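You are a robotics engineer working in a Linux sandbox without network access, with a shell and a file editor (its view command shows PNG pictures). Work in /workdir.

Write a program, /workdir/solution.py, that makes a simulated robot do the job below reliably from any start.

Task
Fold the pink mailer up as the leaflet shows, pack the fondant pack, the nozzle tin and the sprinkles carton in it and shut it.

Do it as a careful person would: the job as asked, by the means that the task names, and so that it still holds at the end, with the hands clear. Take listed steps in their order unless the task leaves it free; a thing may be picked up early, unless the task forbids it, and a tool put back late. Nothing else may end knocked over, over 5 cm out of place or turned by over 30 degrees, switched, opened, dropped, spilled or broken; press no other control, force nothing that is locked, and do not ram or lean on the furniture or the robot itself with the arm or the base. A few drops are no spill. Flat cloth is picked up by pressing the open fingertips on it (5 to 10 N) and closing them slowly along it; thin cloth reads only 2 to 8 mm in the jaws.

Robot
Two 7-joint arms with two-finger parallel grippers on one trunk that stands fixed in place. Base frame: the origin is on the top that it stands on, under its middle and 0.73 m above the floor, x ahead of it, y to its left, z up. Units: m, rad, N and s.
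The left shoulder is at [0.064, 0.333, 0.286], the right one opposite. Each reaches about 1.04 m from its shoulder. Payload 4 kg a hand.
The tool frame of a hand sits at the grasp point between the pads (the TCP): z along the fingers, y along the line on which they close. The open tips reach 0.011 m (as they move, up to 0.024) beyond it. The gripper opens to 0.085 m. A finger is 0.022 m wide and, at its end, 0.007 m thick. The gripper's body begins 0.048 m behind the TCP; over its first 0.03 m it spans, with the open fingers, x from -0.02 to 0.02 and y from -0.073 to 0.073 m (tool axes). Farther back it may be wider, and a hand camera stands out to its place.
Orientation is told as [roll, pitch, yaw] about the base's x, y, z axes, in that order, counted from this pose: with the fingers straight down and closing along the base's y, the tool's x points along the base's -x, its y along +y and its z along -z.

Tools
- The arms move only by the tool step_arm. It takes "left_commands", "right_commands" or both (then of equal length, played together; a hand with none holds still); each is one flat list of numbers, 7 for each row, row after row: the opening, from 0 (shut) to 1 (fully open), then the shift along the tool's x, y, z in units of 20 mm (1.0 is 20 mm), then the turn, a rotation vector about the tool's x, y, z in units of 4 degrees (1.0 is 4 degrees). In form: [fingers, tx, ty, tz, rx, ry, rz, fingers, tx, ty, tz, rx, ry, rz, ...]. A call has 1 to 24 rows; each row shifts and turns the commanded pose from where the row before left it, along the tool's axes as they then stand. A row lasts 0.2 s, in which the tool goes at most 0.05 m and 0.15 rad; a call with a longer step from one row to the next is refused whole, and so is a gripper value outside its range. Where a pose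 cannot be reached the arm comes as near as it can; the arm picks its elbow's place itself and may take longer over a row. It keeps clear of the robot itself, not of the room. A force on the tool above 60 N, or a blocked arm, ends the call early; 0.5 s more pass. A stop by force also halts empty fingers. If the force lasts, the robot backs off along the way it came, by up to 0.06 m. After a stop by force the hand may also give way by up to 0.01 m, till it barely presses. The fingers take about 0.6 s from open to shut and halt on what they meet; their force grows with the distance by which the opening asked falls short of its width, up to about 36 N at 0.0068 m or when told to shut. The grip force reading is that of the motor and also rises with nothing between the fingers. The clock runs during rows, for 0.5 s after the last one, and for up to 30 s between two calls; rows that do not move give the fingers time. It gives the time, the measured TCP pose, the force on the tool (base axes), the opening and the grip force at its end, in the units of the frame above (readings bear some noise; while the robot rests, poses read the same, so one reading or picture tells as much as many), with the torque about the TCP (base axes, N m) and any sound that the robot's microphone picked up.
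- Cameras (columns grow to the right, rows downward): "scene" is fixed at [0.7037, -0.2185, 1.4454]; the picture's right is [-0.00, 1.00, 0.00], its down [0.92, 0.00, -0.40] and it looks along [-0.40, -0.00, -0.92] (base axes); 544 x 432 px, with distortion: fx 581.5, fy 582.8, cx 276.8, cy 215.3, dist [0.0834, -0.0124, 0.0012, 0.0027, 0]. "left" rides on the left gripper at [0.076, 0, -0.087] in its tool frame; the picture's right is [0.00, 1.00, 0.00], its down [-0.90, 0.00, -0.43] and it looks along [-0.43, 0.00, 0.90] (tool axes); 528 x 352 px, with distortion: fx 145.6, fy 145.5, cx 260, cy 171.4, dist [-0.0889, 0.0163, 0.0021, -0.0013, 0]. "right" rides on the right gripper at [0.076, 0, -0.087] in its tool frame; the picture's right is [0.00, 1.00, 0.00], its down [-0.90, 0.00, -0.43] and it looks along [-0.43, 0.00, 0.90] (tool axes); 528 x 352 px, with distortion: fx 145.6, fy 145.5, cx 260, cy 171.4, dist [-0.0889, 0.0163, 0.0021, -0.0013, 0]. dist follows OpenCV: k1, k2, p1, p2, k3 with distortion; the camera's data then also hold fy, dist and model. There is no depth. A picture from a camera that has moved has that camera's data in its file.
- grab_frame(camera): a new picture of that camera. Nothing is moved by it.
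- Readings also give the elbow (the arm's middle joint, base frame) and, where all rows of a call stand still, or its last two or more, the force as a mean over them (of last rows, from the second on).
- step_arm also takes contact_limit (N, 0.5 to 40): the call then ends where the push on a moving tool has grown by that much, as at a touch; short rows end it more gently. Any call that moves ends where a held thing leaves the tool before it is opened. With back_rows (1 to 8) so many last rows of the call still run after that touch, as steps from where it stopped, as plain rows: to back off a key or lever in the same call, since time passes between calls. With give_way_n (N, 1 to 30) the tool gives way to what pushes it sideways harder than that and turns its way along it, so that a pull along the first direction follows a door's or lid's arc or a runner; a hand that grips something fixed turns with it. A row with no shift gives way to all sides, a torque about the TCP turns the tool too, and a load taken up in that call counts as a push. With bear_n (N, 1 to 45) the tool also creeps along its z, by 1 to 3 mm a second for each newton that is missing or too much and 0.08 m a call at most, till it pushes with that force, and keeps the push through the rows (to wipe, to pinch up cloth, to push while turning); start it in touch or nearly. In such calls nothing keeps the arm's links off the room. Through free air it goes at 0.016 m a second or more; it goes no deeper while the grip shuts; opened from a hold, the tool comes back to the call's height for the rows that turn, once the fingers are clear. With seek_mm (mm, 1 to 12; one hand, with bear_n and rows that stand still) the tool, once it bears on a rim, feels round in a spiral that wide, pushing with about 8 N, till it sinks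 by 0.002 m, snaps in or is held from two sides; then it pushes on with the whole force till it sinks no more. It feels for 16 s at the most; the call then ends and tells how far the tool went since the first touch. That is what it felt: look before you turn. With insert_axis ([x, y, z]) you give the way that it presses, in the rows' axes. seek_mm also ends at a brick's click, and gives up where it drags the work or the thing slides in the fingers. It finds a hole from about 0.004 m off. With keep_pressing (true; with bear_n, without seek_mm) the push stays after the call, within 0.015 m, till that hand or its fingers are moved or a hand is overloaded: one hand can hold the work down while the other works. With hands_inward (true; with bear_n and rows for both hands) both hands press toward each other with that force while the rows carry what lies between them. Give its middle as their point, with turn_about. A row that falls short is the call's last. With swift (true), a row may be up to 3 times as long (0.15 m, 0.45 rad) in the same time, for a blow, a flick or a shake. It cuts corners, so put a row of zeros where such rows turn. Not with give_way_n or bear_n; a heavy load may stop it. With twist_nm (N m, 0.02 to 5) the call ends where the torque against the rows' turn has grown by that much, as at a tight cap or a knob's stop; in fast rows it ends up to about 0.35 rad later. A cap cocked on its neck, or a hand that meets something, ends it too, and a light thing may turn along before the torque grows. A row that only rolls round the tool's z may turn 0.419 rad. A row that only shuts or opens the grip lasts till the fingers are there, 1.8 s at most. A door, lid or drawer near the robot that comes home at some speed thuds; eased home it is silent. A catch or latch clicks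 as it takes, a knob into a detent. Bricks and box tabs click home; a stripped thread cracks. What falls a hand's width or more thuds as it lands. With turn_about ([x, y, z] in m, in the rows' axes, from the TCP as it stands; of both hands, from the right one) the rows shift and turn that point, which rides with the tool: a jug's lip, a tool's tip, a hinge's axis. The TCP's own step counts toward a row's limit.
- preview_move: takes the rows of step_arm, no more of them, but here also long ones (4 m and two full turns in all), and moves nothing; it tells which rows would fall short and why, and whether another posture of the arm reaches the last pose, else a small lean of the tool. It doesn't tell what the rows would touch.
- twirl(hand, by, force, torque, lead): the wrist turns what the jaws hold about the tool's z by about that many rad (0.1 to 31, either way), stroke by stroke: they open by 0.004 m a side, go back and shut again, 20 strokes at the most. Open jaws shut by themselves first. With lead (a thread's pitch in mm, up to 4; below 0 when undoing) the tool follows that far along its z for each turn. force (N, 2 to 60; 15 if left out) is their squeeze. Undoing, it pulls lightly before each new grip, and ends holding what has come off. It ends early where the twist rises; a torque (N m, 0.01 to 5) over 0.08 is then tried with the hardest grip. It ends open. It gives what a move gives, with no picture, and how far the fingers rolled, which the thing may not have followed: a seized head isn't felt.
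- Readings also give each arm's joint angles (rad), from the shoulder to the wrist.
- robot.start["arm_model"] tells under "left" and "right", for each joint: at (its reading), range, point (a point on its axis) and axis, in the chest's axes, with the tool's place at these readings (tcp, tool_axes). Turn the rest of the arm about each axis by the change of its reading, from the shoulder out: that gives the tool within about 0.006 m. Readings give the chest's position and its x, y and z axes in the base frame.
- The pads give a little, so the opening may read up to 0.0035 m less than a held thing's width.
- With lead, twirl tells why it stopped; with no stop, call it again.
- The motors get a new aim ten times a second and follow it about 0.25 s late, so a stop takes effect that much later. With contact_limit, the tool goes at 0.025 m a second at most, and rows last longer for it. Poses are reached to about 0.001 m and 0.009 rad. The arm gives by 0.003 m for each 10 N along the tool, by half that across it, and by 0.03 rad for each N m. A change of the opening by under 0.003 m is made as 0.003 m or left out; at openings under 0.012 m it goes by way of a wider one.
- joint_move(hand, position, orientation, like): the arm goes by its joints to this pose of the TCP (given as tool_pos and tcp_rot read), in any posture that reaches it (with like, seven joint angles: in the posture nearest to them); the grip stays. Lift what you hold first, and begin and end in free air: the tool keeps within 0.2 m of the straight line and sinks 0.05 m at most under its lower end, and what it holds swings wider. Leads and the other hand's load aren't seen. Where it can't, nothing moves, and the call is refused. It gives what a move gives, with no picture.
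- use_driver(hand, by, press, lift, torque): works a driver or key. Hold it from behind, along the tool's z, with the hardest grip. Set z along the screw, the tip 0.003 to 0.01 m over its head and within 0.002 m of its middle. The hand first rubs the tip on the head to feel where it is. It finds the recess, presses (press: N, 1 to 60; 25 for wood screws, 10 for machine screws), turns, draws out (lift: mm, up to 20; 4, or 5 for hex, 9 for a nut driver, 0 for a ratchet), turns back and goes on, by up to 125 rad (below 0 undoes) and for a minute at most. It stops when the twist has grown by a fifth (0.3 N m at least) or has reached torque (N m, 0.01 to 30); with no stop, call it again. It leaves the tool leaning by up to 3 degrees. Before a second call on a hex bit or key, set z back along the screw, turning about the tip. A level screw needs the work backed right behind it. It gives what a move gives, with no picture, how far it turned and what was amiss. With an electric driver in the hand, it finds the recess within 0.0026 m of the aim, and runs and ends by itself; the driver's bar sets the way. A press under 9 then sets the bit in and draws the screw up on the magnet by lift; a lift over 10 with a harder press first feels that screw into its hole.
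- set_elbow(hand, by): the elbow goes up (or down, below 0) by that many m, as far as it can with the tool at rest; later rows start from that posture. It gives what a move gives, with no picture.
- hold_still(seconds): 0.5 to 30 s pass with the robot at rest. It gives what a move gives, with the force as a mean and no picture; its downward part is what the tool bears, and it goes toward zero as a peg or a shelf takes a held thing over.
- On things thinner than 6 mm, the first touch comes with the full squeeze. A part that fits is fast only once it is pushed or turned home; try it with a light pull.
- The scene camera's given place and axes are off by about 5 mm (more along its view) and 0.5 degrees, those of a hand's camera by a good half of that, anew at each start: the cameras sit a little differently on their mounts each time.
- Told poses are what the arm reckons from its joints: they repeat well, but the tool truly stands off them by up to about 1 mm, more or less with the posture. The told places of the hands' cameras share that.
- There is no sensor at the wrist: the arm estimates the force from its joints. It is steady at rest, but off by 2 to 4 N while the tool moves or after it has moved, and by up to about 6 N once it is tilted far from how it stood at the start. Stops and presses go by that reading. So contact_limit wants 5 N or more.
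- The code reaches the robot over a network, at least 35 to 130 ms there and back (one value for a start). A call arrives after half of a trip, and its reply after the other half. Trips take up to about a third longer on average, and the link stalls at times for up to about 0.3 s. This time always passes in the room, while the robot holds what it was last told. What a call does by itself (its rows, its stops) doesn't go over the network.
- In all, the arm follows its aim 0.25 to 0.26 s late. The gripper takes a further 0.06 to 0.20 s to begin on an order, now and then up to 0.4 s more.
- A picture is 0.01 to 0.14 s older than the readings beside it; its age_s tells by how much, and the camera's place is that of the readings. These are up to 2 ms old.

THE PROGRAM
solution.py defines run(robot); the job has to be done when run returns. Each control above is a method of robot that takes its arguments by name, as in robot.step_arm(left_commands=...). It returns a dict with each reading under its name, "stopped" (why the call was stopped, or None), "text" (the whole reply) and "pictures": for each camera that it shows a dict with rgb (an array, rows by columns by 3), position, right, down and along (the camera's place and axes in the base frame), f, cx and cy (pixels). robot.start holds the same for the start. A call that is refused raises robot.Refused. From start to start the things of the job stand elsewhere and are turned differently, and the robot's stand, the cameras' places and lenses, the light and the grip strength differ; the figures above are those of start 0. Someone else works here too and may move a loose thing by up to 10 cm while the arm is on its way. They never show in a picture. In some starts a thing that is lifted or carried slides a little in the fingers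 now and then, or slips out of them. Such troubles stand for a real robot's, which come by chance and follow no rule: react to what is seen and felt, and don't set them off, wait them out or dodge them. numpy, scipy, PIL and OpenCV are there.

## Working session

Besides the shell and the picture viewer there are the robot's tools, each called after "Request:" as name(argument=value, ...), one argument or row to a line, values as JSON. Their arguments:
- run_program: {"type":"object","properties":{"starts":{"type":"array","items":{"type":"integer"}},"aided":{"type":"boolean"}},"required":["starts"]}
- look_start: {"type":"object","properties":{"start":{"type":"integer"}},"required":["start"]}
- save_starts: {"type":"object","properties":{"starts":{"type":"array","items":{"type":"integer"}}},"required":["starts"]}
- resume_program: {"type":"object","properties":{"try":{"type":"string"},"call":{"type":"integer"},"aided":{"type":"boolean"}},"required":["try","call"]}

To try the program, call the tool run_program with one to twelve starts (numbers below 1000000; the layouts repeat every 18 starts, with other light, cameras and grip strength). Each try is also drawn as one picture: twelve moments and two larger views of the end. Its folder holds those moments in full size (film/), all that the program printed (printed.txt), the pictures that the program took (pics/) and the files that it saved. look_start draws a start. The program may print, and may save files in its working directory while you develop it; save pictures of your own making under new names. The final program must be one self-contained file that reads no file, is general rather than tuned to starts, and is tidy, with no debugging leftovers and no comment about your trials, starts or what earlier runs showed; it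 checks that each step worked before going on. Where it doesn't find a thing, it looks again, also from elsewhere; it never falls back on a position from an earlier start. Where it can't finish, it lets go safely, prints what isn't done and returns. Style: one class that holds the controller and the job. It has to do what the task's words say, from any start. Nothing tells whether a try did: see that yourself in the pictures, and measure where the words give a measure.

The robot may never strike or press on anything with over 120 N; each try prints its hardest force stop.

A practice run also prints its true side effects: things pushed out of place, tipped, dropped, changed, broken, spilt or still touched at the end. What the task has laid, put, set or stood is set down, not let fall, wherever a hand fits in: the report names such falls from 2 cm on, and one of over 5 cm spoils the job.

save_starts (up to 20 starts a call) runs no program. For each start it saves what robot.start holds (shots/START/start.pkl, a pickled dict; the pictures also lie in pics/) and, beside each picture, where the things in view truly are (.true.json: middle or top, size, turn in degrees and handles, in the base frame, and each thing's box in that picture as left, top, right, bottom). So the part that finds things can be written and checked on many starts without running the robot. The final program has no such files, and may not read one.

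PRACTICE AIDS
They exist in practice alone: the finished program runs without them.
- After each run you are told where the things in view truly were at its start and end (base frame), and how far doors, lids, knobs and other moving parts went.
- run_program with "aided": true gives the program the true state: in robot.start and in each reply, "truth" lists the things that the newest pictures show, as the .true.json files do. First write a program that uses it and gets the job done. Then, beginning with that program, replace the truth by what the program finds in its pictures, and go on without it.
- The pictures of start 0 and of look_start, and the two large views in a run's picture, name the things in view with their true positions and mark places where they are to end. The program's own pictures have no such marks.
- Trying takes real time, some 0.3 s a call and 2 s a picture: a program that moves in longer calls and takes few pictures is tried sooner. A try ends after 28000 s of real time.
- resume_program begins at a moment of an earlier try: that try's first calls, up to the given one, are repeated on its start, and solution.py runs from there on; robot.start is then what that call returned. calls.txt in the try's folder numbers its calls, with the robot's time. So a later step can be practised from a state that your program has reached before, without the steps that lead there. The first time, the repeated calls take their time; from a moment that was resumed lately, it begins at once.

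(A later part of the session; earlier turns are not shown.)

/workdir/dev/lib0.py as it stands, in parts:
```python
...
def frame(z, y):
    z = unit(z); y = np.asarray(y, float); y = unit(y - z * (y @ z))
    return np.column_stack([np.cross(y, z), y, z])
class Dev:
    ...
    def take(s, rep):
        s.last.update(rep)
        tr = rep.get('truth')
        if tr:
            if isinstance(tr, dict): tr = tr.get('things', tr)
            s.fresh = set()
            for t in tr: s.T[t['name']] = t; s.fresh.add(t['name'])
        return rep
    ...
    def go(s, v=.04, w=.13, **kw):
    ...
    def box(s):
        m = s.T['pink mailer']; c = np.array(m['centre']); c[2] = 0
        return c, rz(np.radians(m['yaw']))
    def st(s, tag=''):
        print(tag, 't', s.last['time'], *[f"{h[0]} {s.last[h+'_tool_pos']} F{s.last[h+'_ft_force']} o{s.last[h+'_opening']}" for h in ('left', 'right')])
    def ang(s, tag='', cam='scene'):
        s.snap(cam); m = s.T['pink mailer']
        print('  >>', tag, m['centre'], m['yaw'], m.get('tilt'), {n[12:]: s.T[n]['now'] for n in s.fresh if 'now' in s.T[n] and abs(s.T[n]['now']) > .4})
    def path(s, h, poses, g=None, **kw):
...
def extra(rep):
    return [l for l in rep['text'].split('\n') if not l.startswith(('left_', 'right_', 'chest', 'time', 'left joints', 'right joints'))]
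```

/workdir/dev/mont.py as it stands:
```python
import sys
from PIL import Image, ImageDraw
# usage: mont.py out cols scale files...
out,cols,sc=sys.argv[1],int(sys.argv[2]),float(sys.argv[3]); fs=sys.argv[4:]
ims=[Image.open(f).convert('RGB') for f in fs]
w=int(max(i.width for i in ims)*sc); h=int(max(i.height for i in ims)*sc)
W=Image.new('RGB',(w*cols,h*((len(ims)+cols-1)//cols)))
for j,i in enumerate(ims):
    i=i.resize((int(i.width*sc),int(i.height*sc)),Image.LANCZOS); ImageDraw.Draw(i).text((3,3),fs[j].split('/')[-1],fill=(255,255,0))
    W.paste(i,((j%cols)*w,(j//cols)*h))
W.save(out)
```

```bash
cd /workdir; cat > dev/e5.py <<'E'
def run(robot):
    d = Dev(robot)
    c, B = d.box()
    W = lambda u, v, z: c + B @ np.array([u, v, z])
    at = lambda p, R, o: (p - R @ np.array(o), R)
    Rh = frame(B @ [-.45, .0, -1], B @ [0, -1, 0]); oh = (.011, 0, .011)
    U = -.04; L = .0575
    V = [(frame(B @ [0, .06, -1], B @ [0, 1, 0]), (0, -.0425, .011), 1), (frame(B @ [0, 0, -1], B @ [0, 1, 0]), (0, .007, .024), 0),
         (frame(B @ [0, 0, -1], B @ [1, 0, 0]), (.011, 0, .024), 0)]
    first = True
    for Rl, ol, g in V:
        d.go(right=(*at(W(U, -.122, .06), Rl, ol), g), **({'left': (*at(W(.06, .0, .06), Rh, oh), 1)} if first else {}))
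        d.go(right=at(W(U, -.122, .004), Rl, ol), **({'left': at(W(.06, .0, .006), Rh, oh)} if first else {})); first = False
        d.go(left=at(W(.06, .0, -.009), Rh, oh), right=at(W(U, -.122, -.003), Rl, ol), v=.004); d.st('hold')
        def arc(a, e): return at(W(U, -.0565 - (L - e) * np.cos(a), -.002 + (L - e) * np.sin(a)), Rl, ol)
        d.go(right=arc(0, .006), v=.004); d.st('push')
        for a0, a1 in ((0, 10), (10, 45)):
            rep = d.path('right', [arc(np.radians(a), .006) for a in np.linspace(a0, a1, 4)[1:]]); d.st(f'arc {a1}')
            d.ang(f'arc {a1}', 'right')
        ok = d.T['pink mailer front wall']['now'] > 20
        d.go(right=arc(np.radians(45), -.015)); d.st('off')
        if ok: d.ang('off', 'right'); break
E
cat dev/lib0.py dev/e5.py > solution.py
```

```text
(no output)
```

Request:
run_program(
  starts=[4],
  aided=true,
)

```text
start 4: the program ran to its end; ended at 29 s after 27 calls; force stops 0; side effects: kit box is still touched; picture: runs/008_start4/film.png
truly, at the start (base frame, m): pink mailer middle [0.198, -0.139, 0.002], turned 90.0 degrees; fondant pack middle [0.22, -0.449, 0.012], turned -144.0 degrees; pink mailer inside top [0.194, -0.139, 0.003], turned 90.0 degrees; nozzle tin middle [0.185, 0.181, 0.011], turned -123.0 degrees; sprinkles carton middle [0.206, 0.336, 0.013], turned -178.0 degrees; pink mailer right front ear middle [0.282, -0.014, 0.002], turned to -0.0 degrees (shut 90.0, open 0.0); pink mailer right inner wall middle [0.197, 0.058, 0.002], turned to 0.0 degrees (shut 90.0, open 0.0); pink mailer right wall top middle [0.197, 0.026, 0.002], turned to 0.0 degrees (shut 90.0, open 0.0); pink mailer right outer wall middle [0.197, -0.006, 0.002], turned to -0.0 degrees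 (shut 90.0, open 0.0); pink mailer front wall middle [0.283, -0.139, 0.002], turned to 0.0 degrees (shut 90.0, open 0.0); pink mailer left front ear middle [0.282, -0.263, 0.002], turned to -0.0 degrees (shut 90.0, open 0.0); pink mailer left inner wall middle [0.198, -0.335, 0.002], turned to 0.0 degrees (shut 90.0, open 0.0); pink mailer right back ear middle [0.113, -0.014, 0.002], turned to 0.0 degrees (shut 90.0, open 0.0); pink mailer left wall top middle [0.198, -0.303, 0.002], turned to 0.0 degrees (shut 90.0, open 0.0)
truly, at the end (base frame, m): pink mailer middle [0.195, -0.14, 0.002], turned 89.0 degrees; fondant pack middle [0.22, -0.449, 0.012], turned -144.0 degrees; pink mailer inside top [0.191, -0.14, 0.003], turned 89.0 degrees; nozzle tin middle [0.185, 0.181, 0.011], turned -123.0 degrees; sprinkles carton middle [0.206, 0.336, 0.013], turned -178.0 degrees; pink mailer right outer wall middle [0.198, -0.007, 0.002], turned to 0.0 degrees (shut 90.0, open 0.0); pink mailer front wall middle [0.281, -0.141, 0.002], turned to 0.0 degrees (shut 90.0, open 0.0); pink mailer back wall middle [0.11, -0.138, 0.002], turned to 0.0 degrees (shut 90.0, open 0.0); pink mailer right front ear middle [0.282, -0.017, 0.002], turned to 0.0 degrees (shut 90.0, open 0.0); pink mailer right wall top middle [0.198, 0.025, 0.002], turned to -0.0 degrees (shut 90.0, open 0.0); pink mailer right back ear middle [0.113, -0.013, 0.002], turned to 0.0 degrees (shut 90.0, open 0.0); pink mailer left front ear middle [0.277, -0.266, 0.002], turned to -0.0 degrees (shut 90.0, open 0.0); pink mailer right inner wall middle [0.199, 0.057, 0.002], turned to -0.0 degrees (shut 90.0, open 0.0); pink mailer left outer wall middle [0.193, -0.272, 0.002], turned to 0.2 degrees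 (shut 90.0, open 0.0); pink mailer lid middle [0.026, -0.137, 0.002], turned to -0.0 degrees (shut 90.0, open 0.0); pink mailer right lid wing middle [0.027, -0.023, 0.002], turned to 0.0 degrees (shut 90.0, open 0.0)
truly, parts that move: pink mailer right front ear turns from 90 (shut) to 0 (open) degrees: -0 at the start, -0 to -0 on the way, 0 at the end; pink mailer right inner wall turns from 90 (shut) to 0 (open) degrees: 0 at the start, 0 to 0 on the way, -0 at the end; pink mailer right wall top turns from 90 (shut) to 0 (open) degrees: 0 at the start, 0 to 0 on the way, -0 at the end; pink mailer right outer wall turns from 90 (shut) to 0 (open) degrees: -0 at the start, -0 to -0 on the way, 0 at the end; pink mailer front wall turns from 90 (shut) to 0 (open) degrees: 0 at the start, 0 to 7.7 on the way, 0 at the end; pink mailer left front ear turns from 90 (shut) to 0 (open) degrees: -0 at the start, -0 to -0 on the way, -0 at the end; pink mailer left inner wall turns from 90 (shut) to 0 (open) degrees: 0 at the start, 0 to 0 on the way, -0 at the end; pink mailer right back ear turns from 90 (shut) to 0 (open) degrees: 0 at the start, 0 to 0 on the way, 0 at the end
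hold t 5.8 l [0.1985, -0.0842, 0.0166] F[-1.4, 4.5, 25.8] o0.0856 r [0.2781, -0.1789, 0.0128] F[0.1, -0.7, 4.5] o0.0856
push t 7.2 l [0.1984, -0.0843, 0.0166] F[-1.7, 4.8, 25.6] o0.0856 r [0.2696, -0.1788, 0.013] F[7.6, -1.8, 1.8] o0.0856
arc 10 t 8.4 l [0.198, -0.0845, 0.0166] F[-1.9, 4.3, 25.0] o0.0856 r [0.2679, -0.1793, 0.021] F[8.8, -4.2, -0.4] o0.0856
  >> arc 10 [0.197, -0.139, 0.002] 90.0 0 {'front wall': 7.7}
arc 45 t 9.8 l [0.1978, -0.0846, 0.0165] F[-1.9, 4.3, 24.6] o0.0856 r [0.2491, -0.1789, 0.0489] F[0.5, -0.5, -0.3] o0.0853
  >> arc 45 [0.196, -0.139, 0.002] 89.0 0 {}
off t 10.8 l [0.1979, -0.0846, 0.0165] F[-1.8, 4.3, 24.5] o0.0856 r [0.2637, -0.1792, 0.0636] F[-0.5, -0.7, 0.6] o0.0853
hold t 14.2 l [0.1979, -0.0847, 0.0165] F[-1.9, 3.9, 24.9] o0.0856 r [0.327, -0.1784, 0.0238] F[-0.4, -1.8, 6.1] o0.0
push t 15.6 l [0.1979, -0.0847, 0.0164] F[-1.8, 4.1, 24.5] o0.0856 r [0.3161, -0.1783, 0.0239] F[6.5, -1.7, 2.5] o0.0
arc 10 t 16.9 l [0.1979, -0.0848, 0.0164] F[-1.8, 3.9, 24.6] o0.0856 r [0.3153, -0.1785, 0.0314] F[5.7, -1.0, -2.3] o0.0
  >> arc 10 [0.196, -0.139, 0.002] 89.0 0 {'front wall': 7.6}
arc 45 t 18.2 l [0.1978, -0.0848, 0.0164] F[-1.6, 3.6, 24.7] o0.0856 r [0.2967, -0.1791, 0.0594] F[0.3, -1.0, 0.6] o0.0
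  >> arc 45 [0.196, -0.139, 0.002] 89.0 0 {}
off t 19.1 l [0.1979, -0.0849, 0.0164] F[-1.8, 3.7, 24.4] o0.0856 r [0.3125, -0.1787, 0.0744] F[-0.3, 0.5, -0.6] o0.0
hold t 24.3 l [0.1979, -0.0849, 0.0164] F[-1.9, 3.8, 24.5] o0.0856 r [0.3307, -0.1784, 0.024] F[0.3, -0.4, 7.5] o0.0
push t 25.7 l [0.1979, -0.085, 0.0164] F[-1.8, 3.7, 24.6] o0.0856 r [0.3211, -0.179, 0.024] F[5.7, -1.6, 4.0] o0.0
arc 10 t 26.9 l [0.1978, -0.0854, 0.0164] F[-2.0, 3.3, 24.4] o0.0856 r [0.3202, -0.1792, 0.0308] F[6.5, -0.8, -1.5] o0.0
  >> arc 10 [0.196, -0.14, 0.002] 89.0 0 {'front wall': 6.8}
arc 45 t 28.2 l [0.1976, -0.0856, 0.0164] F[-2.0, 2.7, 24.7] o0.0856 r [0.3017, -0.1791, 0.0587] F[-0.2, -0.2, 0.2] o0.0
  >> arc 45 [0.195, -0.14, 0.002] 89.0 0 {}
off t 29.1 l [0.1976, -0.0856, 0.0164] F[-2.0, 2.8, 24.7] o0.0856 r [0.3166, -0.1784, 0.0742] F[-0.1, -0.4, 0.3] o0.0
```

```bash
cd /workdir; cat > dev/e6.py <<'E'
def run(robot):
    d = Dev(robot)
    c, B = d.box()
    W = lambda u, v, z: c + B @ np.array([u, v, z])
    at = lambda p, R, o: (p - R @ np.array(o), R)
    Rh = frame(B @ [-.5, .0, -1], B @ [0, -1, 0]); oh = (.011, 0, .011)
    U = -.025; L = .0575
    V = [(frame(B @ [0, .06, -1], B @ [0, 1, 0]), (0, -.0425, .011), 1, .011), (frame(B @ [0, .3, -1], B @ [1, 0, 0]), (.011, 0, .024), 0, .011), (frame(B @ [0, .0, -1], B @ [0, 1, 0]), (0, .007, .024), 0, .012)]
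    first = True
    for Rl, ol, g, e in V:
        zt = -.003 + (.0065 if g == 0 and ol[0] else 0)
        d.go(right=(*at(W(U, -.122, .06), Rl, ol), g), **({'left': (*at(W(.05, .0, .06), Rh, oh), 1)} if first else {}))
        if g == 0 and ol[0]: Rl = frame(B @ [0, 0, -1], B @ [1, 0, 0]); zt = -.003
        d.go(right=at(W(U, -.122, .004), Rl, ol), **({'left': at(W(.05, .0, .006), Rh, oh)} if first else {})); first = False
        rep = d.go(left=at(W(.05, .0, -.014), Rh, oh), right=at(W(U, -.122, zt), Rl, ol), v=.004); d.st('hold'); print(extra(rep))
        def arc(a, e): return at(W(U, -.0565 - (L - e) * np.cos(a), -.002 + L * np.sin(a) - e * np.sin(a) * .5), Rl, ol)
        d.go(right=arc(0, e), v=.004); d.st('push')
        ok = True
        for a0 in range(0, 48, 8):
            rep = d.path('right', [arc(np.radians(a), e) for a in np.linspace(a0, a0 + 8, 3)[1:]]); d.st(f'arc {a0+8}')
            if rep['right_ft_force'][0] < 3: ok = False; break
            if a0 in (8, 24, 40): d.ang('', 'right')
        d.go(right=arc(np.radians(48), -.02)); d.st('off')
        d.ang('off', 'right')
        if ok: break
E
cat dev/lib0.py dev/e6.py > solution.py
```

```text
(no output)
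```

Request:
run_program(
  starts=[4],
  aided=true,
)

```text
start 4: the program ran to its end; ended at 15 s after 15 calls; force stops 0; side effects: kit box is still touched; picture: runs/009_start4/film.png
truly, at the start (base frame, m): pink mailer middle [0.198, -0.139, 0.002], turned 90.0 degrees; fondant pack middle [0.22, -0.449, 0.012], turned -144.0 degrees; pink mailer inside top [0.194, -0.139, 0.003], turned 90.0 degrees; nozzle tin middle [0.185, 0.181, 0.011], turned -123.0 degrees; sprinkles carton middle [0.206, 0.336, 0.013], turned -178.0 degrees; pink mailer right front ear middle [0.282, -0.014, 0.002], turned to -0.0 degrees (shut 90.0, open 0.0); pink mailer right inner wall middle [0.197, 0.058, 0.002], turned to 0.0 degrees (shut 90.0, open 0.0); pink mailer right wall top middle [0.197, 0.026, 0.002], turned to 0.0 degrees (shut 90.0, open 0.0); pink mailer right outer wall middle [0.197, -0.006, 0.002], turned to -0.0 degrees (shut 90.0, open 0.0); pink mailer front wall middle [0.283, -0.139, 0.002], turned to 0.0 degrees (shut 90.0, open 0.0); pink mailer left front ear middle [0.282, -0.263, 0.002], turned to -0.0 degrees (shut 90.0, open 0.0); pink mailer left inner wall middle [0.198, -0.335, 0.002], turned to 0.0 degrees (shut 90.0, open 0.0); pink mailer right back ear middle [0.113, -0.014, 0.002], turned to 0.0 degrees (shut 90.0, open 0.0); pink mailer left wall top middle [0.198, -0.303, 0.002], turned to 0.0 degrees (shut 90.0, open 0.0)
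truly, at the end (base frame, m): pink mailer middle [0.195, -0.139, 0.002], turned 89.0 degrees; fondant pack middle [0.22, -0.449, 0.012], turned -144.0 degrees; pink mailer inside top [0.191, -0.139, 0.003], turned 89.0 degrees; nozzle tin middle [0.185, 0.181, 0.011], turned -123.0 degrees; sprinkles carton middle [0.206, 0.336, 0.013], turned -178.0 degrees; pink mailer front wall middle [0.279, -0.14, 0.01], turned to 16.9 degrees (shut 90.0, open 0.0); pink mailer right outer wall middle [0.196, -0.007, 0.002], turned to 0.5 degrees (shut 90.0, open 0.0); pink mailer back wall middle [0.109, -0.138, 0.002], turned to 0.1 degrees (shut 90.0, open 0.0); pink mailer right front ear middle [0.279, -0.015, 0.01], turned to 0.0 degrees (shut 90.0, open 0.0); pink mailer left front ear middle [0.277, -0.265, 0.01], turned to 0.0 degrees (shut 90.0, open 0.0); pink mailer right wall top middle [0.197, 0.026, 0.002], turned to -0.0 degrees (shut 90.0, open 0.0); pink mailer left outer wall middle [0.194, -0.272, 0.002], turned to 0.3 degrees (shut 90.0, open 0.0); pink mailer right inner wall middle [0.197, 0.057, 0.002], turned to -0.0 degrees (shut 90.0, open 0.0); pink mailer left wall top middle [0.193, -0.304, 0.002], turned to -0.0 degrees (shut 90.0, open 0.0); pink mailer lid middle [0.026, -0.138, 0.002], turned to -0.1 degrees (shut 90.0, open 0.0); pink mailer right lid wing middle [0.026, -0.024, 0.002], turned to -0.0 degrees (shut 90.0, open 0.0)
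truly, parts that move: pink mailer right front ear turns from 90 (shut) to 0 (open) degrees: -0 at the start, -0 to -0 on the way, 0 at the end; pink mailer right inner wall turns from 90 (shut) to 0 (open) degrees: 0 at the start, 0 to 0 on the way, -0 at the end; pink mailer right wall top turns from 90 (shut) to 0 (open) degrees: 0 at the start, 0 to 0 on the way, -0 at the end; pink mailer right outer wall turns from 90 (shut) to 0 (open) degrees: -0 at the start, -0 to 0.5 on the way, 0.5 at the end; pink mailer front wall turns from 90 (shut) to 0 (open) degrees: 0 at the start, 0 to 43.5 on the way, 16.9 at the end; pink mailer left front ear turns from 90 (shut) to 0 (open) degrees: -0 at the start, -0 to -0 on the way, 0 at the end; pink mailer left inner wall turns from 90 (shut) to 0 (open) degrees: 0 at the start, 0 to 0 on the way, 0 at the end; pink mailer right back ear turns from 90 (shut) to 0 (open) degrees: 0 at the start, 0 to 0 on the way, 0 at the end
hold t 6.1 l [0.1984, -0.0939, 0.0167] F[-2.6, 6.6, 37.1] o0.0856 r [0.2789, -0.164, 0.0128] F[0.5, 0.2, 4.3] o0.0856
[]
push t 7.7 l [0.1974, -0.0943, 0.0164] F[-3.0, 6.5, 35.3] o0.0859 r [0.2674, -0.1635, 0.0128] F[14.3, -4.6, 2.2] o0.0856
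arc 8 t 8.7 l [0.1974, -0.0944, 0.0163] F[-3.3, 6.8, 35.4] o0.0859 r [0.2667, -0.1636, 0.02] F[14.0, -5.0, -0.1] o0.0856
arc 16 t 9.7 l [0.1974, -0.0944, 0.0163] F[-3.3, 6.5, 35.2] o0.0859 r [0.265, -0.1638, 0.0267] F[13.6, -5.0, -1.1] o0.0856
  >>  [0.195, -0.139, 0.002] 89.0 0 {'front wall': 13.9, 'right outer wall': 0.5}
arc 24 t 10.8 l [0.1974, -0.0945, 0.0163] F[-3.2, 6.6, 35.0] o0.0859 r [0.2627, -0.1638, 0.034] F[11.6, -5.1, -0.2] o0.0856
arc 32 t 11.8 l [0.1974, -0.0945, 0.0163] F[-3.1, 6.4, 35.3] o0.0859 r [0.2596, -0.1637, 0.0407] F[11.0, -4.6, 2.1] o0.0856
  >>  [0.195, -0.139, 0.002] 89.0 0 {'front wall': 28.6, 'right outer wall': 0.5}
arc 40 t 12.9 l [0.1973, -0.0945, 0.0163] F[-3.3, 6.5, 35.2] o0.0859 r [0.2554, -0.1636, 0.0471] F[13.0, -4.3, 2.7] o0.0856
arc 48 t 13.9 l [0.1973, -0.0945, 0.0163] F[-3.3, 6.6, 35.1] o0.0859 r [0.2505, -0.1637, 0.0526] F[11.6, -4.5, 3.9] o0.0856
  >>  [0.195, -0.139, 0.002] 89.0 0 {'front wall': 43.5, 'right outer wall': 0.5}
off t 14.8 l [0.1973, -0.0945, 0.0163] F[-3.5, 6.5, 35.4] o0.0859 r [0.2639, -0.164, 0.0624] F[0.2, -1.4, 1.2] o0.0853
  >> off [0.195, -0.139, 0.002] 89.0 0 {'front wall': 16.9, 'right outer wall': 0.5}
```

```bash
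cd /workdir; cat > dev/e7.py <<'E'
def run(robot):
    d = Dev(robot); d.ang('start')
    c, B = d.box()
    W = lambda u, v, z: c + B @ np.array([u, v, z])
    at = lambda p, R, o: (p - R @ np.array(o), R)
    Rh = frame(B @ [-.5, .0, -1], B @ [0, -1, 0]); oh = (.011, 0, .024)
    U = -.025; L = .0575
    Rl, ol = frame(B @ [0, .0, -1], B @ [0, 1, 0]), (0, -.0425, .011)
    d.go(left=(d.cmd['left'][0] + [0, 0, .03], Rh))
    d.go(left=(*at(W(.05, .04, .03), Rh, oh), 0))
    d.go(left=at(W(.05, .04, -.01), Rh, oh), v=.01); d.st('hold')
    def arc(a):
        a = np.radians(a)
        if a < np.pi / 2: return at(W(U, -.0565 - L * np.cos(a) - .0015 * np.sin(a), max(.002, L * np.sin(a) - .014)), Rl, ol)
        r = .045
        return at(W(U, -.0565 - r * np.cos(a) - .0015 * np.sin(a), .0015 + r * np.sin(a) - .0015 * np.cos(a)), Rl, ol)
    d.go(right=at(W(U, -.125, .03), Rl, ol)); d.go(right=at(W(U, -.12, .003), Rl, ol))
    a0 = 15
    for a1, wait in ((70, 0), (90, 0), (90, 5), (110, 0), (125, 0), (150, 0)):
        d.path('right', [arc(a) for a in np.linspace(a0, a1, int((a1 - a0) / 10) + 2)]); d.st(f'to {a1}')
        if wait: d.take(robot.hold_still(seconds=wait)); d.st('waited')
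        d.ang('', 'right')
        a0 = max(10, a1 - 55)
        d.path('right', [arc(a) for a in np.linspace(a1, a0, 5)]); d.st('   back')
        d.ang('', 'right')
    d.take(robot.hold_still(seconds=5)); d.ang('later', 'right')
E
cat dev/lib0.py dev/e7.py > solution.py
```

```text
(no output)
```

Request:
resume_program(
  try="009_start4",
  call=15,
  aided=true,
)

```text
start 4: the program ran to its end; ended at 57 s after 33 calls; force stops 1, the hardest at 66 N; side effects: kit box is still touched; picture: runs/010_start4/film.png
truly, at the start (base frame, m): pink mailer middle [0.198, -0.139, 0.002], turned 90.0 degrees; fondant pack middle [0.22, -0.449, 0.012], turned -144.0 degrees; pink mailer inside top [0.194, -0.139, 0.003], turned 90.0 degrees; nozzle tin middle [0.185, 0.181, 0.011], turned -123.0 degrees; sprinkles carton middle [0.206, 0.336, 0.013], turned -178.0 degrees; pink mailer right front ear middle [0.282, -0.014, 0.002], turned to -0.0 degrees (shut 90.0, open 0.0); pink mailer right inner wall middle [0.197, 0.058, 0.002], turned to 0.0 degrees (shut 90.0, open 0.0); pink mailer right wall top middle [0.197, 0.026, 0.002], turned to 0.0 degrees (shut 90.0, open 0.0); pink mailer right outer wall middle [0.197, -0.006, 0.002], turned to -0.0 degrees (shut 90.0, open 0.0); pink mailer front wall middle [0.283, -0.139, 0.002], turned to 0.0 degrees (shut 90.0, open 0.0); pink mailer left front ear middle [0.282, -0.263, 0.002], turned to -0.0 degrees (shut 90.0, open 0.0); pink mailer left inner wall middle [0.198, -0.335, 0.002], turned to 0.0 degrees (shut 90.0, open 0.0); pink mailer right back ear middle [0.113, -0.014, 0.002], turned to 0.0 degrees (shut 90.0, open 0.0); pink mailer left wall top middle [0.198, -0.303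, 0.002], turned to 0.0 degrees (shut 90.0, open 0.0)
truly, at the end (base frame, m): pink mailer middle [0.184, -0.137, 0.002], turned 87.0 degrees; fondant pack middle [0.22, -0.449, 0.012], turned -144.0 degrees; pink mailer inside top [0.18, -0.137, 0.003], turned 87.0 degrees; nozzle tin middle [0.185, 0.181, 0.011], turned -123.0 degrees; sprinkles carton middle [0.206, 0.336, 0.013], turned -178.0 degrees; pink mailer front wall middle [0.267, -0.141, 0.012], turned to 22.0 degrees (shut 90.0, open 0.0); pink mailer back wall middle [0.099, -0.133, 0.002], turned to 0.0 degrees (shut 90.0, open 0.0); pink mailer right outer wall middle [0.191, -0.005, 0.002], turned to 0.6 degrees (shut 90.0, open 0.0); pink mailer right wall top middle [0.192, 0.028, 0.002], turned to -0.0 degrees (shut 90.0, open 0.0); pink mailer left front ear middle [0.261, -0.266, 0.012], turned to 0.0 degrees (shut 90.0, open 0.0); pink mailer right front ear middle [0.272, -0.016, 0.012], turned to 0.0 degrees (shut 90.0, open 0.0); pink mailer left outer wall middle [0.178, -0.269, 0.002], turned to 0.2 degrees (shut 90.0, open 0.0); pink mailer lid middle [0.015, -0.129, 0.002], turned to -0.0 degrees (shut 90.0, open 0.0); pink mailer right inner wall middle [0.194, 0.059, 0.003], turned to -0.0 degrees (shut 90.0, open 0.0); pink mailer right lid wing middle [0.02, -0.016, 0.002], turned to 0.0 degrees (shut 90.0, open 0.0); pink mailer left wall top middle [0.177, -0.302, 0.002], turned to -0.0 degrees (shut 90.0, open 0.0)
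truly, parts that move: pink mailer right front ear turns from 90 (shut) to 0 (open) degrees: -0 at the start, -0 to -0 on the way, 0 at the end; pink mailer right inner wall turns from 90 (shut) to 0 (open) degrees: 0 at the start, 0 to 0 on the way, -0 at the end; pink mailer right wall top turns from 90 (shut) to 0 (open) degrees: 0 at the start, 0 to 0 on the way, -0 at the end; pink mailer right outer wall turns from 90 (shut) to 0 (open) degrees: -0 at the start, -0 to 0.8 on the way, 0.6 at the end; pink mailer front wall turns from 90 (shut) to 0 (open) degrees: 0 at the start, 0 to 49.7 on the way, 22 at the end; pink mailer left front ear turns from 90 (shut) to 0 (open) degrees: -0 at the start, -0 to -0 on the way, 0 at the end; pink mailer left inner wall turns from 90 (shut) to 0 (open) degrees: 0 at the start, 0 to 0 on the way, 0 at the end; pink mailer right back ear turns from 90 (shut) to 0 (open) degrees: 0 at the start, 0 to 0.1 on the way, 0.1 at the end
 0.005] 87.0 3 {'back wall': 3.2, 'front wall': 49.7, 'right outer wall': 0.8}
   back t 23.8 l [0.1564, -0.0868, 0.0291] F[-1.4, -0.2, 2.1] o0.0 r [0.2646, -0.165, 0.0135] F[0.1, -1.4, 3.6] o0.0853
  >>  [0.184, -0.137, 0.002] 87.0 0 {'front wall': 22.0, 'right outer wall': 0.7}
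to 90 t 27.3 l [0.1568, -0.0867, 0.029] F[-0.7, -0.7, 1.8] o0.0 r [0.2105, -0.1639, 0.0582] F[0.3, -0.2, 0.7] o0.0853
  >>  [0.184, -0.137, 0.002] 87.0 0 {'front wall': 22.0, 'right outer wall': 0.7}
   back t 29.0 l [0.1568, -0.0867, 0.029] F[-0.5, -0.8, 1.9] o0.0 r [0.2558, -0.1651, 0.0291] F[-0.6, -1.4, 0.9] o0.0853
  >>  [0.184, -0.137, 0.002] 87.0 0 {'front wall': 22.0, 'right outer wall': 0.7}
to 90 t 31.4 l [0.1568, -0.0867, 0.029] F[-0.1, -0.8, 2.0] o0.0 r [0.2102, -0.1636, 0.0584] F[0.2, -1.7, 0.3] o0.0853
waited t 37.0 l [0.1568, -0.0867, 0.029] F[0.0, -0.7, 1.8] o0.0 r [0.2102, -0.1636, 0.0582] F[0.1, -1.7, 0.3] o0.0853
  >>  [0.184, -0.137, 0.002] 87.0 0 {'front wall': 22.0, 'right outer wall': 0.6}
   back t 38.7 l [0.1568, -0.0867, 0.029] F[-0.2, -0.7, 1.9] o0.0 r [0.2559, -0.1652, 0.0299] F[0.3, -0.6, 0.1] o0.0853
  >>  [0.184, -0.137, 0.002] 87.0 0 {'front wall': 22.0, 'right outer wall': 0.6}
to 110 t 41.1 l [0.1568, -0.0867, 0.029] F[-0.1, -0.8, 1.9] o0.0 r [0.2094, -0.1632, 0.058] F[-0.3, -0.7, -0.4] o0.0853
  >>  [0.184, -0.137, 0.002] 87.0 0 {'front wall': 22.0, 'right outer wall': 0.6}
   back t 42.8 l [0.1568, -0.0867, 0.029] F[0.1, -0.8, 1.8] o0.0 r [0.2577, -0.1646, 0.0466] F[-0.4, 0.1, 1.0] o0.0853
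  >>  [0.184, -0.137, 0.002] 87.0 0 {'front wall': 22.0, 'right outer wall': 0.6}
to 125 t 45.4 l [0.1568, -0.0867, 0.029] F[-0.1, -0.7, 1.7] o0.0 r [0.2061, -0.162, 0.0575] F[0.5, -0.8, -0.3] o0.0853
  >>  [0.184, -0.137, 0.002] 87.0 0 {'front wall': 22.0, 'right outer wall': 0.6}
   back t 47.2 l [0.1568, -0.0867, 0.029] F[0.2, -0.6, 1.9] o0.0 r [0.2518, -0.1628, 0.057] F[0.2, -1.4, 0.6] o0.0853
  >>  [0.184, -0.137, 0.002] 87.0 0 {'front wall': 22.0, 'right outer wall': 0.6}
to 150 t 49.7 l [0.1568, -0.0867, 0.029] F[-0.1, -0.6, 1.8] o0.0 r [0.2025, -0.1609, 0.0547] F[-0.2, -1.2, 1.4] o0.0853
  >>  [0.184, -0.137, 0.002] 87.0 0 {'front wall': 22.0, 'right outer wall': 0.6}
   back t 51.4 l [0.1568, -0.0867, 0.029] F[-0.2, -0.6, 1.6] o0.0 r [0.2391, -0.1605, 0.0759] F[-0.6, -1.2, 0.5] o0.0853
  >>  [0.184, -0.137, 0.002] 87.0 0 {'front wall': 22.0, 'right outer wall': 0.6}
  >> later [0.184, -0.137, 0.002] 87.0 0 {'front wall': 22.0, 'right outer wall': 0.6}
```

```bash
cd /workdir; head -12 runs/010_start4/printed.txt | cut -c1-400; ls runs/010_start4/pics | grep png | head -4; rm -f v/m.png; python3 dev/mont.py v/m.png 2 1.2 $(ls runs/010_start4/pics/*_right.png | head -3 | tail -2)
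```

```text
  >> start [0.195, -0.139, 0.002] 89.0 0 {'front wall': 16.9, 'right outer wall': 0.5}
STOP stopped in row 4 (left hand): the force on the tool passed its limit at 66 N (the readings are from after the stop); the commanded pose is now the measured one
hold t 18.5 l [0.1563, -0.086, 0.0288] F[0.2, 0.3, 0.6] o0.0 r [0.2641, -0.164, 0.0623] F[0.5, -1.0, 1.3] o0.0853
to 70 t 22.1 l [0.1544, -0.0868, 0.0303] F[-3.5, 1.9, 3.9] o0.0 r [0.2324, -0.1649, 0.0508] F[6.1, -3.0, 1.1] o0.0853
  >>  [0.184, -0.137, 0.005] 87.0 3 {'back wall': 3.2, 'front wall': 49.7, 'right outer wall': 0.8}
   back t 23.8 l [0.1564, -0.0868, 0.0291] F[-1.4, -0.2, 2.1] o0.0 r [0.2646, -0.165, 0.0135] F[0.1, -1.4, 3.6] o0.0853
  >>  [0.184, -0.137, 0.002] 87.0 0 {'front wall': 22.0, 'right outer wall': 0.7}
to 90 t 27.3 l [0.1568, -0.0867, 0.029] F[-0.7, -0.7, 1.8] o0.0 r [0.2105, -0.1639, 0.0582] F[0.3, -0.2, 0.7] o0.0853
  >>  [0.184, -0.137, 0.002] 87.0 0 {'front wall': 22.0, 'right outer wall': 0.7}
   back t 29.0 l [0.1568, -0.0867, 0.029] F[-0.5, -0.8, 1.9] o0.0 r [0.2558, -0.1651, 0.0291] F[-0.6, -1.4, 0.9] o0.0853
  >>  [0.184, -0.137, 0.002] 87.0 0 {'front wall': 22.0, 'right outer wall': 0.7}
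to 90 t 31.4 l [0.1568, -0.0867, 0.029] F[-0.1, -0.8, 2.0] o0.0 r [0.2102, -0.1636, 0.0584] F[0.2, -1.7, 0.3] o0.0853
018_right.png
019_scene.png
027_right.png
029_right.png
```

View /workdir/v/m.png

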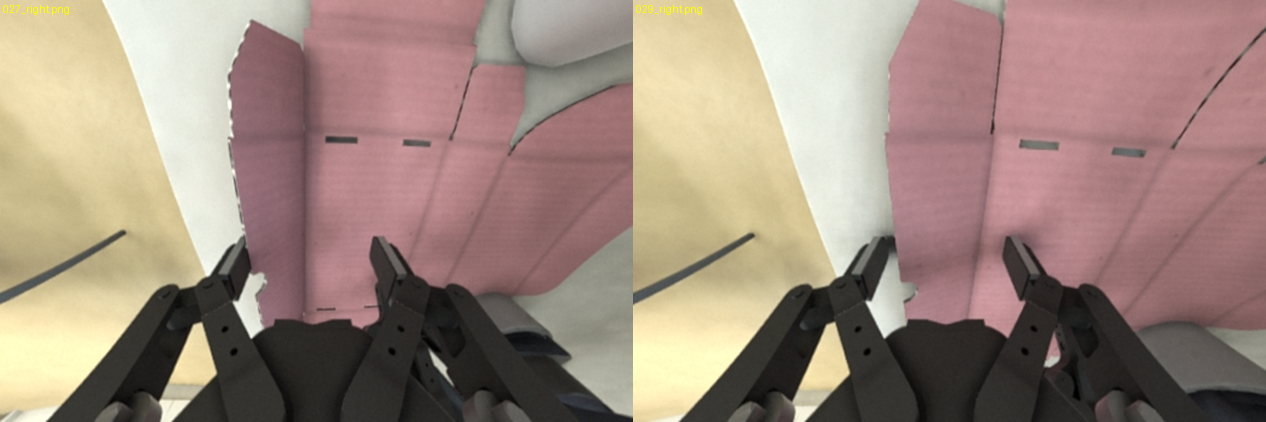

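```bash
cd /workdir; cat >> dev/lib0.py <<'E'
def press(d, h, n):
    for i in range(6):
        f = d.last[h + '_ft_force'][2]
        if f > n - 4: break
        p, R = d.cmd[h]
        d.go(**{h: (p - [0, 0, min(.004, (n - f) / 5000)], R)})
E
cat > dev/e7.py <<'E'
def run(robot):
    d = Dev(robot); d.ang('start')
    c, B = d.box()
    W = lambda u, v, z: c + B @ np.array([u, v, z])
    at = lambda p, R, o: (p - R @ np.array(o), R)
    Rh = frame(B @ [-.5, .0, -1], B @ [0, -1, 0]); oh = (.011, 0, .024)
    U = -.025; L = .0575
    Rl, ol = frame(B @ [0, .3, -1], B @ [0, 1, 0]), (0, -.0425, .011)
    d.go(left=(d.cmd['left'][0] + [0, 0, .03], Rh))
    d.go(left=(*at(W(.03, .03, .03), Rh, oh), 0))
    d.go(left=at(W(.03, .03, -.001), Rh, oh), v=.01); press(d, 'left', 30); d.st('hold')
    def arc(a):
        a = np.radians(a); r = .043
        return at(W(U, -.0565 - r * np.cos(a) - .0015 * np.sin(a), .0015 + r * np.sin(a) - .0015 * np.cos(a)), Rl, ol)
    d.go(right=at(W(U, -.125, .03), Rl, ol)); d.go(right=at(W(U, -.12, .004), Rl, ol))
    a0 = 5
    for a1, wait in ((70, 0), (90, 0), (90, 5), (110, 0), (125, 0), (150, 0)):
        rep = d.path('right', [arc(a) for a in np.linspace(a0, a1, int((a1 - a0) / 10) + 2)]); d.st(f'to {a1}'); print(extra(rep))
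        if wait: d.take(robot.hold_still(seconds=wait)); d.st('waited')
        d.ang('', 'right')
        a0 = max(10, a1 - 65)
        d.path('right', [arc(a) for a in np.linspace(a1, a0, 5)])
        d.ang('   back', 'right')
    d.take(robot.hold_still(seconds=5)); d.ang('later', 'right')
E
cat dev/lib0.py dev/e7.py > solution.py
```

```text
(no output)
```

Request:
resume_program(
  try="009_start4",
  call=15,
  aided=true,
)

```text
start 4: the program ran to its end; ended at 58 s after 33 calls; force stops 0; side effects: kit box is still touched; kit box front is still touched; picture: runs/011_start4/film.png
truly, at the start (base frame, m): pink mailer middle [0.198, -0.139, 0.002], turned 90.0 degrees; fondant pack middle [0.22, -0.449, 0.012], turned -144.0 degrees; pink mailer inside top [0.194, -0.139, 0.003], turned 90.0 degrees; nozzle tin middle [0.185, 0.181, 0.011], turned -123.0 degrees; sprinkles carton middle [0.206, 0.336, 0.013], turned -178.0 degrees; pink mailer right front ear middle [0.282, -0.014, 0.002], turned to -0.0 degrees (shut 90.0, open 0.0); pink mailer right inner wall middle [0.197, 0.058, 0.002], turned to 0.0 degrees (shut 90.0, open 0.0); pink mailer right wall top middle [0.197, 0.026, 0.002], turned to 0.0 degrees (shut 90.0, open 0.0); pink mailer right outer wall middle [0.197, -0.006, 0.002], turned to -0.0 degrees (shut 90.0, open 0.0); pink mailer front wall middle [0.283, -0.139, 0.002], turned to 0.0 degrees (shut 90.0, open 0.0); pink mailer left front ear middle [0.282, -0.263, 0.002], turned to -0.0 degrees (shut 90.0, open 0.0); pink mailer left inner wall middle [0.198, -0.335, 0.002], turned to 0.0 degrees (shut 90.0, open 0.0); pink mailer right back ear middle [0.113, -0.014, 0.002], turned to 0.0 degrees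 (shut 90.0, open 0.0); pink mailer left wall top middle [0.198, -0.303, 0.002], turned to 0.0 degrees (shut 90.0, open 0.0)
truly, at the end (base frame, m): pink mailer middle [0.195, -0.141, 0.002], turned 89.0 degrees; fondant pack middle [0.22, -0.449, 0.012], turned -144.0 degrees; pink mailer inside top [0.191, -0.141, 0.003], turned 89.0 degrees; nozzle tin middle [0.185, 0.181, 0.011], turned -123.0 degrees; sprinkles carton middle [0.206, 0.336, 0.013], turned -178.0 degrees; pink mailer front wall middle [0.255, -0.141, 0.03], turned to 84.1 degrees (shut 90.0, open 0.0); pink mailer back wall middle [0.11, -0.14, 0.002], turned to 0.1 degrees (shut 90.0, open 0.0); pink mailer right outer wall middle [0.197, -0.008, 0.002], turned to 0.2 degrees (shut 90.0, open 0.0); pink mailer right back ear middle [0.113, -0.015, 0.002], turned to 0.1 degrees (shut 90.0, open 0.0); pink mailer left front ear middle [0.254, -0.266, 0.029], turned to -0.6 degrees (shut 90.0, open 0.0); pink mailer left outer wall middle [0.194, -0.273, 0.002], turned to 0.1 degrees (shut 90.0, open 0.0); pink mailer right front ear middle [0.256, -0.016, 0.029], turned to -0.6 degrees (shut 90.0, open 0.0); pink mailer right wall top middle [0.197, 0.024, 0.002], turned to -0.0 degrees (shut 90.0, open 0.0); pink mailer lid middle [0.026, -0.139, 0.002], turned to -0.0 degrees (shut 90.0, open 0.0); pink mailer left wall top middle [0.194, -0.305, 0.002], turned to -0.0 degrees (shut 90.0, open 0.0); pink mailer left back ear middle [0.11, -0.264, 0.002], turned to 0.0 degrees (shut 90.0, open 0.0)
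truly, parts that move: pink mailer right front ear turns from 90 (shut) to 0 (open) degrees: -0 at the start, -8.5 to -0 on the way, -0.6 at the end; pink mailer right inner wall turns from 90 (shut) to 0 (open) degrees: 0 at the start, 0 to 0 on the way, -0 at the end; pink mailer right wall top turns from 90 (shut) to 0 (open) degrees: 0 at the start, 0 to 0 on the way, -0 at the end; pink mailer right outer wall turns from 90 (shut) to 0 (open) degrees: -0 at the start, -0 to 0.5 on the way, 0.2 at the end; pink mailer front wall turns from 90 (shut) to 0 (open) degrees: 0 at the start, 0 to 139.6 on the way, 84.1 at the end; pink mailer left front ear turns from 90 (shut) to 0 (open) degrees: -0 at the start, -8.5 to -0 on the way, -0.6 at the end; pink mailer left inner wall turns from 90 (shut) to 0 (open) degrees: 0 at the start, 0 to 0 on the way, 0 at the end; pink mailer right back ear turns from 90 (shut) to 0 (open) degrees: 0 at the start, 0 to 0.1 on the way, 0.1 at the end
  >> start [0.195, -0.139, 0.002] 89.0 0 {'front wall': 16.9, 'right outer wall': 0.5}
hold t 18.5 l [0.1651, -0.1077, 0.0282] F[-2.5, 9.8, 41.7] o0.0 r [0.2648, -0.1636, 0.0624] F[-0.3, -1.0, 1.3] o0.0853
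to 70 t 22.6 l [0.1652, -0.1079, 0.0282] F[-2.3, 9.6, 40.9] o0.0 r [0.232, -0.1643, 0.0642] F[4.0, -2.6, -1.5] o0.0853
[]
  >>  [0.195, -0.139, 0.002] 89.0 0 {'front wall': 68.6, 'right outer wall': 0.5}
  >>    back [0.195, -0.139, 0.002] 89.0 0 {'front wall': 32.4}
to 90 t 27.0 l [0.1652, -0.1081, 0.0282] F[-2.3, 9.1, 41.2] o0.0 r [0.2173, -0.1642, 0.0672] F[4.7, -1.3, -1.9] o0.0853
[]
  >>  [0.195, -0.139, 0.002] 89.0 0 {'front wall': 86.8}
  >>    back [0.195, -0.139, 0.002] 89.0 0 {'front wall': 42.1}
to 90 t 31.1 l [0.1656, -0.1081, 0.0281] F[-1.9, 8.8, 40.7] o0.0 r [0.2165, -0.1639, 0.0673] F[4.5, -2.0, -1.9] o0.0853
[]
waited t 36.6 l [0.1656, -0.1084, 0.0281] F[-1.9, 8.5, 40.6] o0.0 r [0.2161, -0.1641, 0.0674] F[3.9, -2.4, -1.3] o0.0853
  >>  [0.195, -0.14, 0.002] 89.0 0 {'front wall': 88.3}
  >>    back [0.195, -0.14, 0.002] 89.0 0 {'front wall': 50.0}
to 110 t 41.1 l [0.1656, -0.1086, 0.0281] F[-1.8, 8.1, 40.7] o0.0 r [0.202, -0.1635, 0.0663] F[4.4, -2.8, 0.5] o0.0853
[]
  >>  [0.195, -0.14, 0.002] 89.0 0 {'front wall': 106.3}
  >>    back [0.195, -0.14, 0.002] 89.0 0 {'front wall': 54.5}
to 125 t 45.6 l [0.1658, -0.1089, 0.0282] F[-1.7, 7.8, 40.3] o0.0 r [0.1923, -0.1631, 0.0618] F[5.2, -0.7, 1.4] o0.0853
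[]
  >>  [0.195, -0.14, 0.002] 89.0 0 {'front wall': 120.1}
  >>    back [0.195, -0.14, 0.002] 89.0 0 {'front wall': 64.3}
to 150 t 50.2 l [0.1658, -0.1091, 0.0282] F[-1.8, 7.3, 40.1] o0.0 r [0.1821, -0.163, 0.0508] F[5.6, -3.1, 10.2] o0.0859
[]
  >>  [0.195, -0.14, 0.002] 89.0 0 {'right front ear': -8.5, 'front wall': 139.6, 'left front ear': -8.5}
  >>    back [0.195, -0.14, 0.002] 89.0 0 {'right front ear': -0.6, 'front wall': 84.0, 'left front ear': -0.6}
  >> later [0.195, -0.141, 0.002] 89.0 0 {'right front ear': -0.6, 'front wall': 84.1, 'left front ear': -0.6}
```

```bash
cd /workdir; python3 - <<'E'
s=open('dev/e7.py').read()
s=s.replace("((70, 0), (90, 0), (90, 5), (110, 0), (125, 0), (150, 0))","((93, 2), (93, 8), (93, 20), (93, 30), (0, 15), (125, 8), (125, 20))")
s=s.replace("        rep = d.path('right', [arc(a) for a in np.linspace(a0, a1","        if a1 == 0:\n            d.take(robot.hold_still(seconds=wait)); d.ang('later', 'right'); continue\n        rep = d.path('right', [arc(a) for a in np.linspace(a0, a1")
s=s.replace("a0 = max(10, a1 - 65)","a0 = 35").replace("; print(extra(rep))","").replace("d.st(f'to {a1}')","print('to',a1,wait,rep['right_ft_force'])").replace("d.st('waited')","print(d.last['right_ft_force'])")
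s=s.replace("    d.take(robot.hold_still(seconds=5)); d.ang('later', 'right')\n","")
open('dev/e8.py','w').write(s)
E
cat dev/lib0.py dev/e8.py > solution.py
```

```text
(no output)
```

Request:
resume_program(
  try="009_start4",
  call=15,
  aided=true,
)

```text
start 4: the program ran to its end; ended at 153 s after 38 calls; force stops 0; side effects: kit box is still touched; picture: runs/012_start4/film.png
truly, at the start (base frame, m): pink mailer middle [0.198, -0.139, 0.002], turned 90.0 degrees; fondant pack middle [0.22, -0.449, 0.012], turned -144.0 degrees; pink mailer inside top [0.194, -0.139, 0.003], turned 90.0 degrees; nozzle tin middle [0.185, 0.181, 0.011], turned -123.0 degrees; sprinkles carton middle [0.206, 0.336, 0.013], turned -178.0 degrees; pink mailer right front ear middle [0.282, -0.014, 0.002], turned to -0.0 degrees (shut 90.0, open 0.0); pink mailer right inner wall middle [0.197, 0.058, 0.002], turned to 0.0 degrees (shut 90.0, open 0.0); pink mailer right wall top middle [0.197, 0.026, 0.002], turned to 0.0 degrees (shut 90.0, open 0.0); pink mailer right outer wall middle [0.197, -0.006, 0.002], turned to -0.0 degrees (shut 90.0, open 0.0); pink mailer front wall middle [0.283, -0.139, 0.002], turned to 0.0 degrees (shut 90.0, open 0.0); pink mailer left front ear middle [0.282, -0.263, 0.002], turned to -0.0 degrees (shut 90.0, open 0.0); pink mailer left inner wall middle [0.198, -0.335, 0.002], turned to 0.0 degrees (shut 90.0, open 0.0); pink mailer right back ear middle [0.113, -0.014, 0.002], turned to 0.0 degrees (shut 90.0, open 0.0); pink mailer left wall top middle [0.198, -0.303, 0.002], turned to 0.0 degrees (shut 90.0, open 0.0)
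truly, at the end (base frame, m): pink mailer middle [0.195, -0.143, 0.002], turned 89.0 degrees; fondant pack middle [0.22, -0.449, 0.012], turned -144.0 degrees; pink mailer inside top [0.191, -0.143, 0.003], turned 89.0 degrees; nozzle tin middle [0.185, 0.181, 0.011], turned -123.0 degrees; sprinkles carton middle [0.206, 0.336, 0.013], turned -178.0 degrees; pink mailer front wall middle [0.261, -0.144, 0.029], turned to 72.5 degrees (shut 90.0, open 0.0); pink mailer back wall middle [0.11, -0.142, 0.002], turned to 0.1 degrees (shut 90.0, open 0.0); pink mailer left front ear middle [0.259, -0.268, 0.028], turned to 0.0 degrees (shut 90.0, open 0.0); pink mailer right outer wall middle [0.197, -0.01, 0.002], turned to 0.4 degrees (shut 90.0, open 0.0); pink mailer right back ear middle [0.113, -0.017, 0.002], turned to 0.1 degrees (shut 90.0, open 0.0); pink mailer left outer wall middle [0.194, -0.275, 0.002], turned to 0.2 degrees (shut 90.0, open 0.0); pink mailer right front ear middle [0.262, -0.019, 0.028], turned to 0.0 degrees (shut 90.0, open 0.0); pink mailer right wall top middle [0.198, 0.022, 0.002], turned to -0.0 degrees (shut 90.0, open 0.0); pink mailer lid middle [0.026, -0.14, 0.002], turned to -0.0 degrees (shut 90.0, open 0.0); pink mailer left wall top middle [0.193, -0.307, 0.002], turned to -0.0 degrees (shut 90.0, open 0.0); pink mailer right lid wing middle [0.027, -0.027, 0.002], turned to 0.0 degrees (shut 90.0, open 0.0)
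truly, parts that move: pink mailer right front ear turns from 90 (shut) to 0 (open) degrees: -0 at the start, -0 to -0 on the way, 0 at the end; pink mailer right inner wall turns from 90 (shut) to 0 (open) degrees: 0 at the start, 0 to 0 on the way, -0 at the end; pink mailer right wall top turns from 90 (shut) to 0 (open) degrees: 0 at the start, 0 to 0 on the way, -0 at the end; pink mailer right outer wall turns from 90 (shut) to 0 (open) degrees: -0 at the start, -0 to 0.5 on the way, 0.4 at the end; pink mailer front wall turns from 90 (shut) to 0 (open) degrees: 0 at the start, 0 to 122.6 on the way, 72.5 at the end; pink mailer left front ear turns from 90 (shut) to 0 (open) degrees: -0 at the start, -0 to -0 on the way, 0 at the end; pink mailer left inner wall turns from 90 (shut) to 0 (open) degrees: 0 at the start, 0 to 0 on the way, 0 at the end; pink mailer right back ear turns from 90 (shut) to 0 (open) degrees: 0 at the start, 0 to 0.1 on the way, 0.1 at the end
  >> start [0.195, -0.139, 0.002] 89.0 0 {'front wall': 16.9, 'right outer wall': 0.5}
hold t 18.5 l [0.1651, -0.1077, 0.0282] F[-2.5, 9.8, 41.7] o0.0 r [0.2648, -0.1636, 0.0624] F[-0.3, -1.0, 1.3] o0.0853
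to 93 2 [5.0, -2.6, 1.6]
[4.5, -2.4, 1.3]
  >>  [0.195, -0.139, 0.002] 89.0 0 {'front wall': 89.0}
  >>    back [0.195, -0.139, 0.002] 89.0 0 {'front wall': 48.0}
to 93 8 [4.5, -2.7, -1.5]
[4.3, -3.1, -0.7]
  >>  [0.195, -0.14, 0.002] 89.0 0 {'front wall': 90.4}
  >>    back [0.195, -0.14, 0.002] 89.0 0 {'front wall': 52.1}
to 93 20 [2.9, -0.8, -2.1]
[2.8, -2.1, -0.5]
  >>  [0.195, -0.141, 0.002] 89.0 0 {'front wall': 90.4}
  >>    back [0.195, -0.141, 0.002] 89.0 0 {'front wall': 52.3}
to 93 30 [3.3, -0.9, -0.3]
[3.2, -2.2, 0.7]
  >>  [0.195, -0.141, 0.002] 89.0 0 {'front wall': 90.4}
  >>    back [0.195, -0.141, 0.002] 89.0 0 {'front wall': 52.3}
  >> later [0.195, -0.142, 0.002] 89.0 0 {'front wall': 52.3}
to 125 8 [5.1, -1.8, 1.1]
[4.3, -1.8, 1.1]
  >>  [0.195, -0.142, 0.002] 89.0 0 {'front wall': 121.0}
  >>    back [0.195, -0.142, 0.002] 89.0 0 {'front wall': 70.8}
to 125 20 [3.8, 0.1, 0.7]
[3.5, -0.5, 1.2]
  >>  [0.195, -0.143, 0.002] 89.0 0 {'front wall': 122.6}
  >>    back [0.195, -0.143, 0.002] 89.0 0 {'front wall': 72.5}
```

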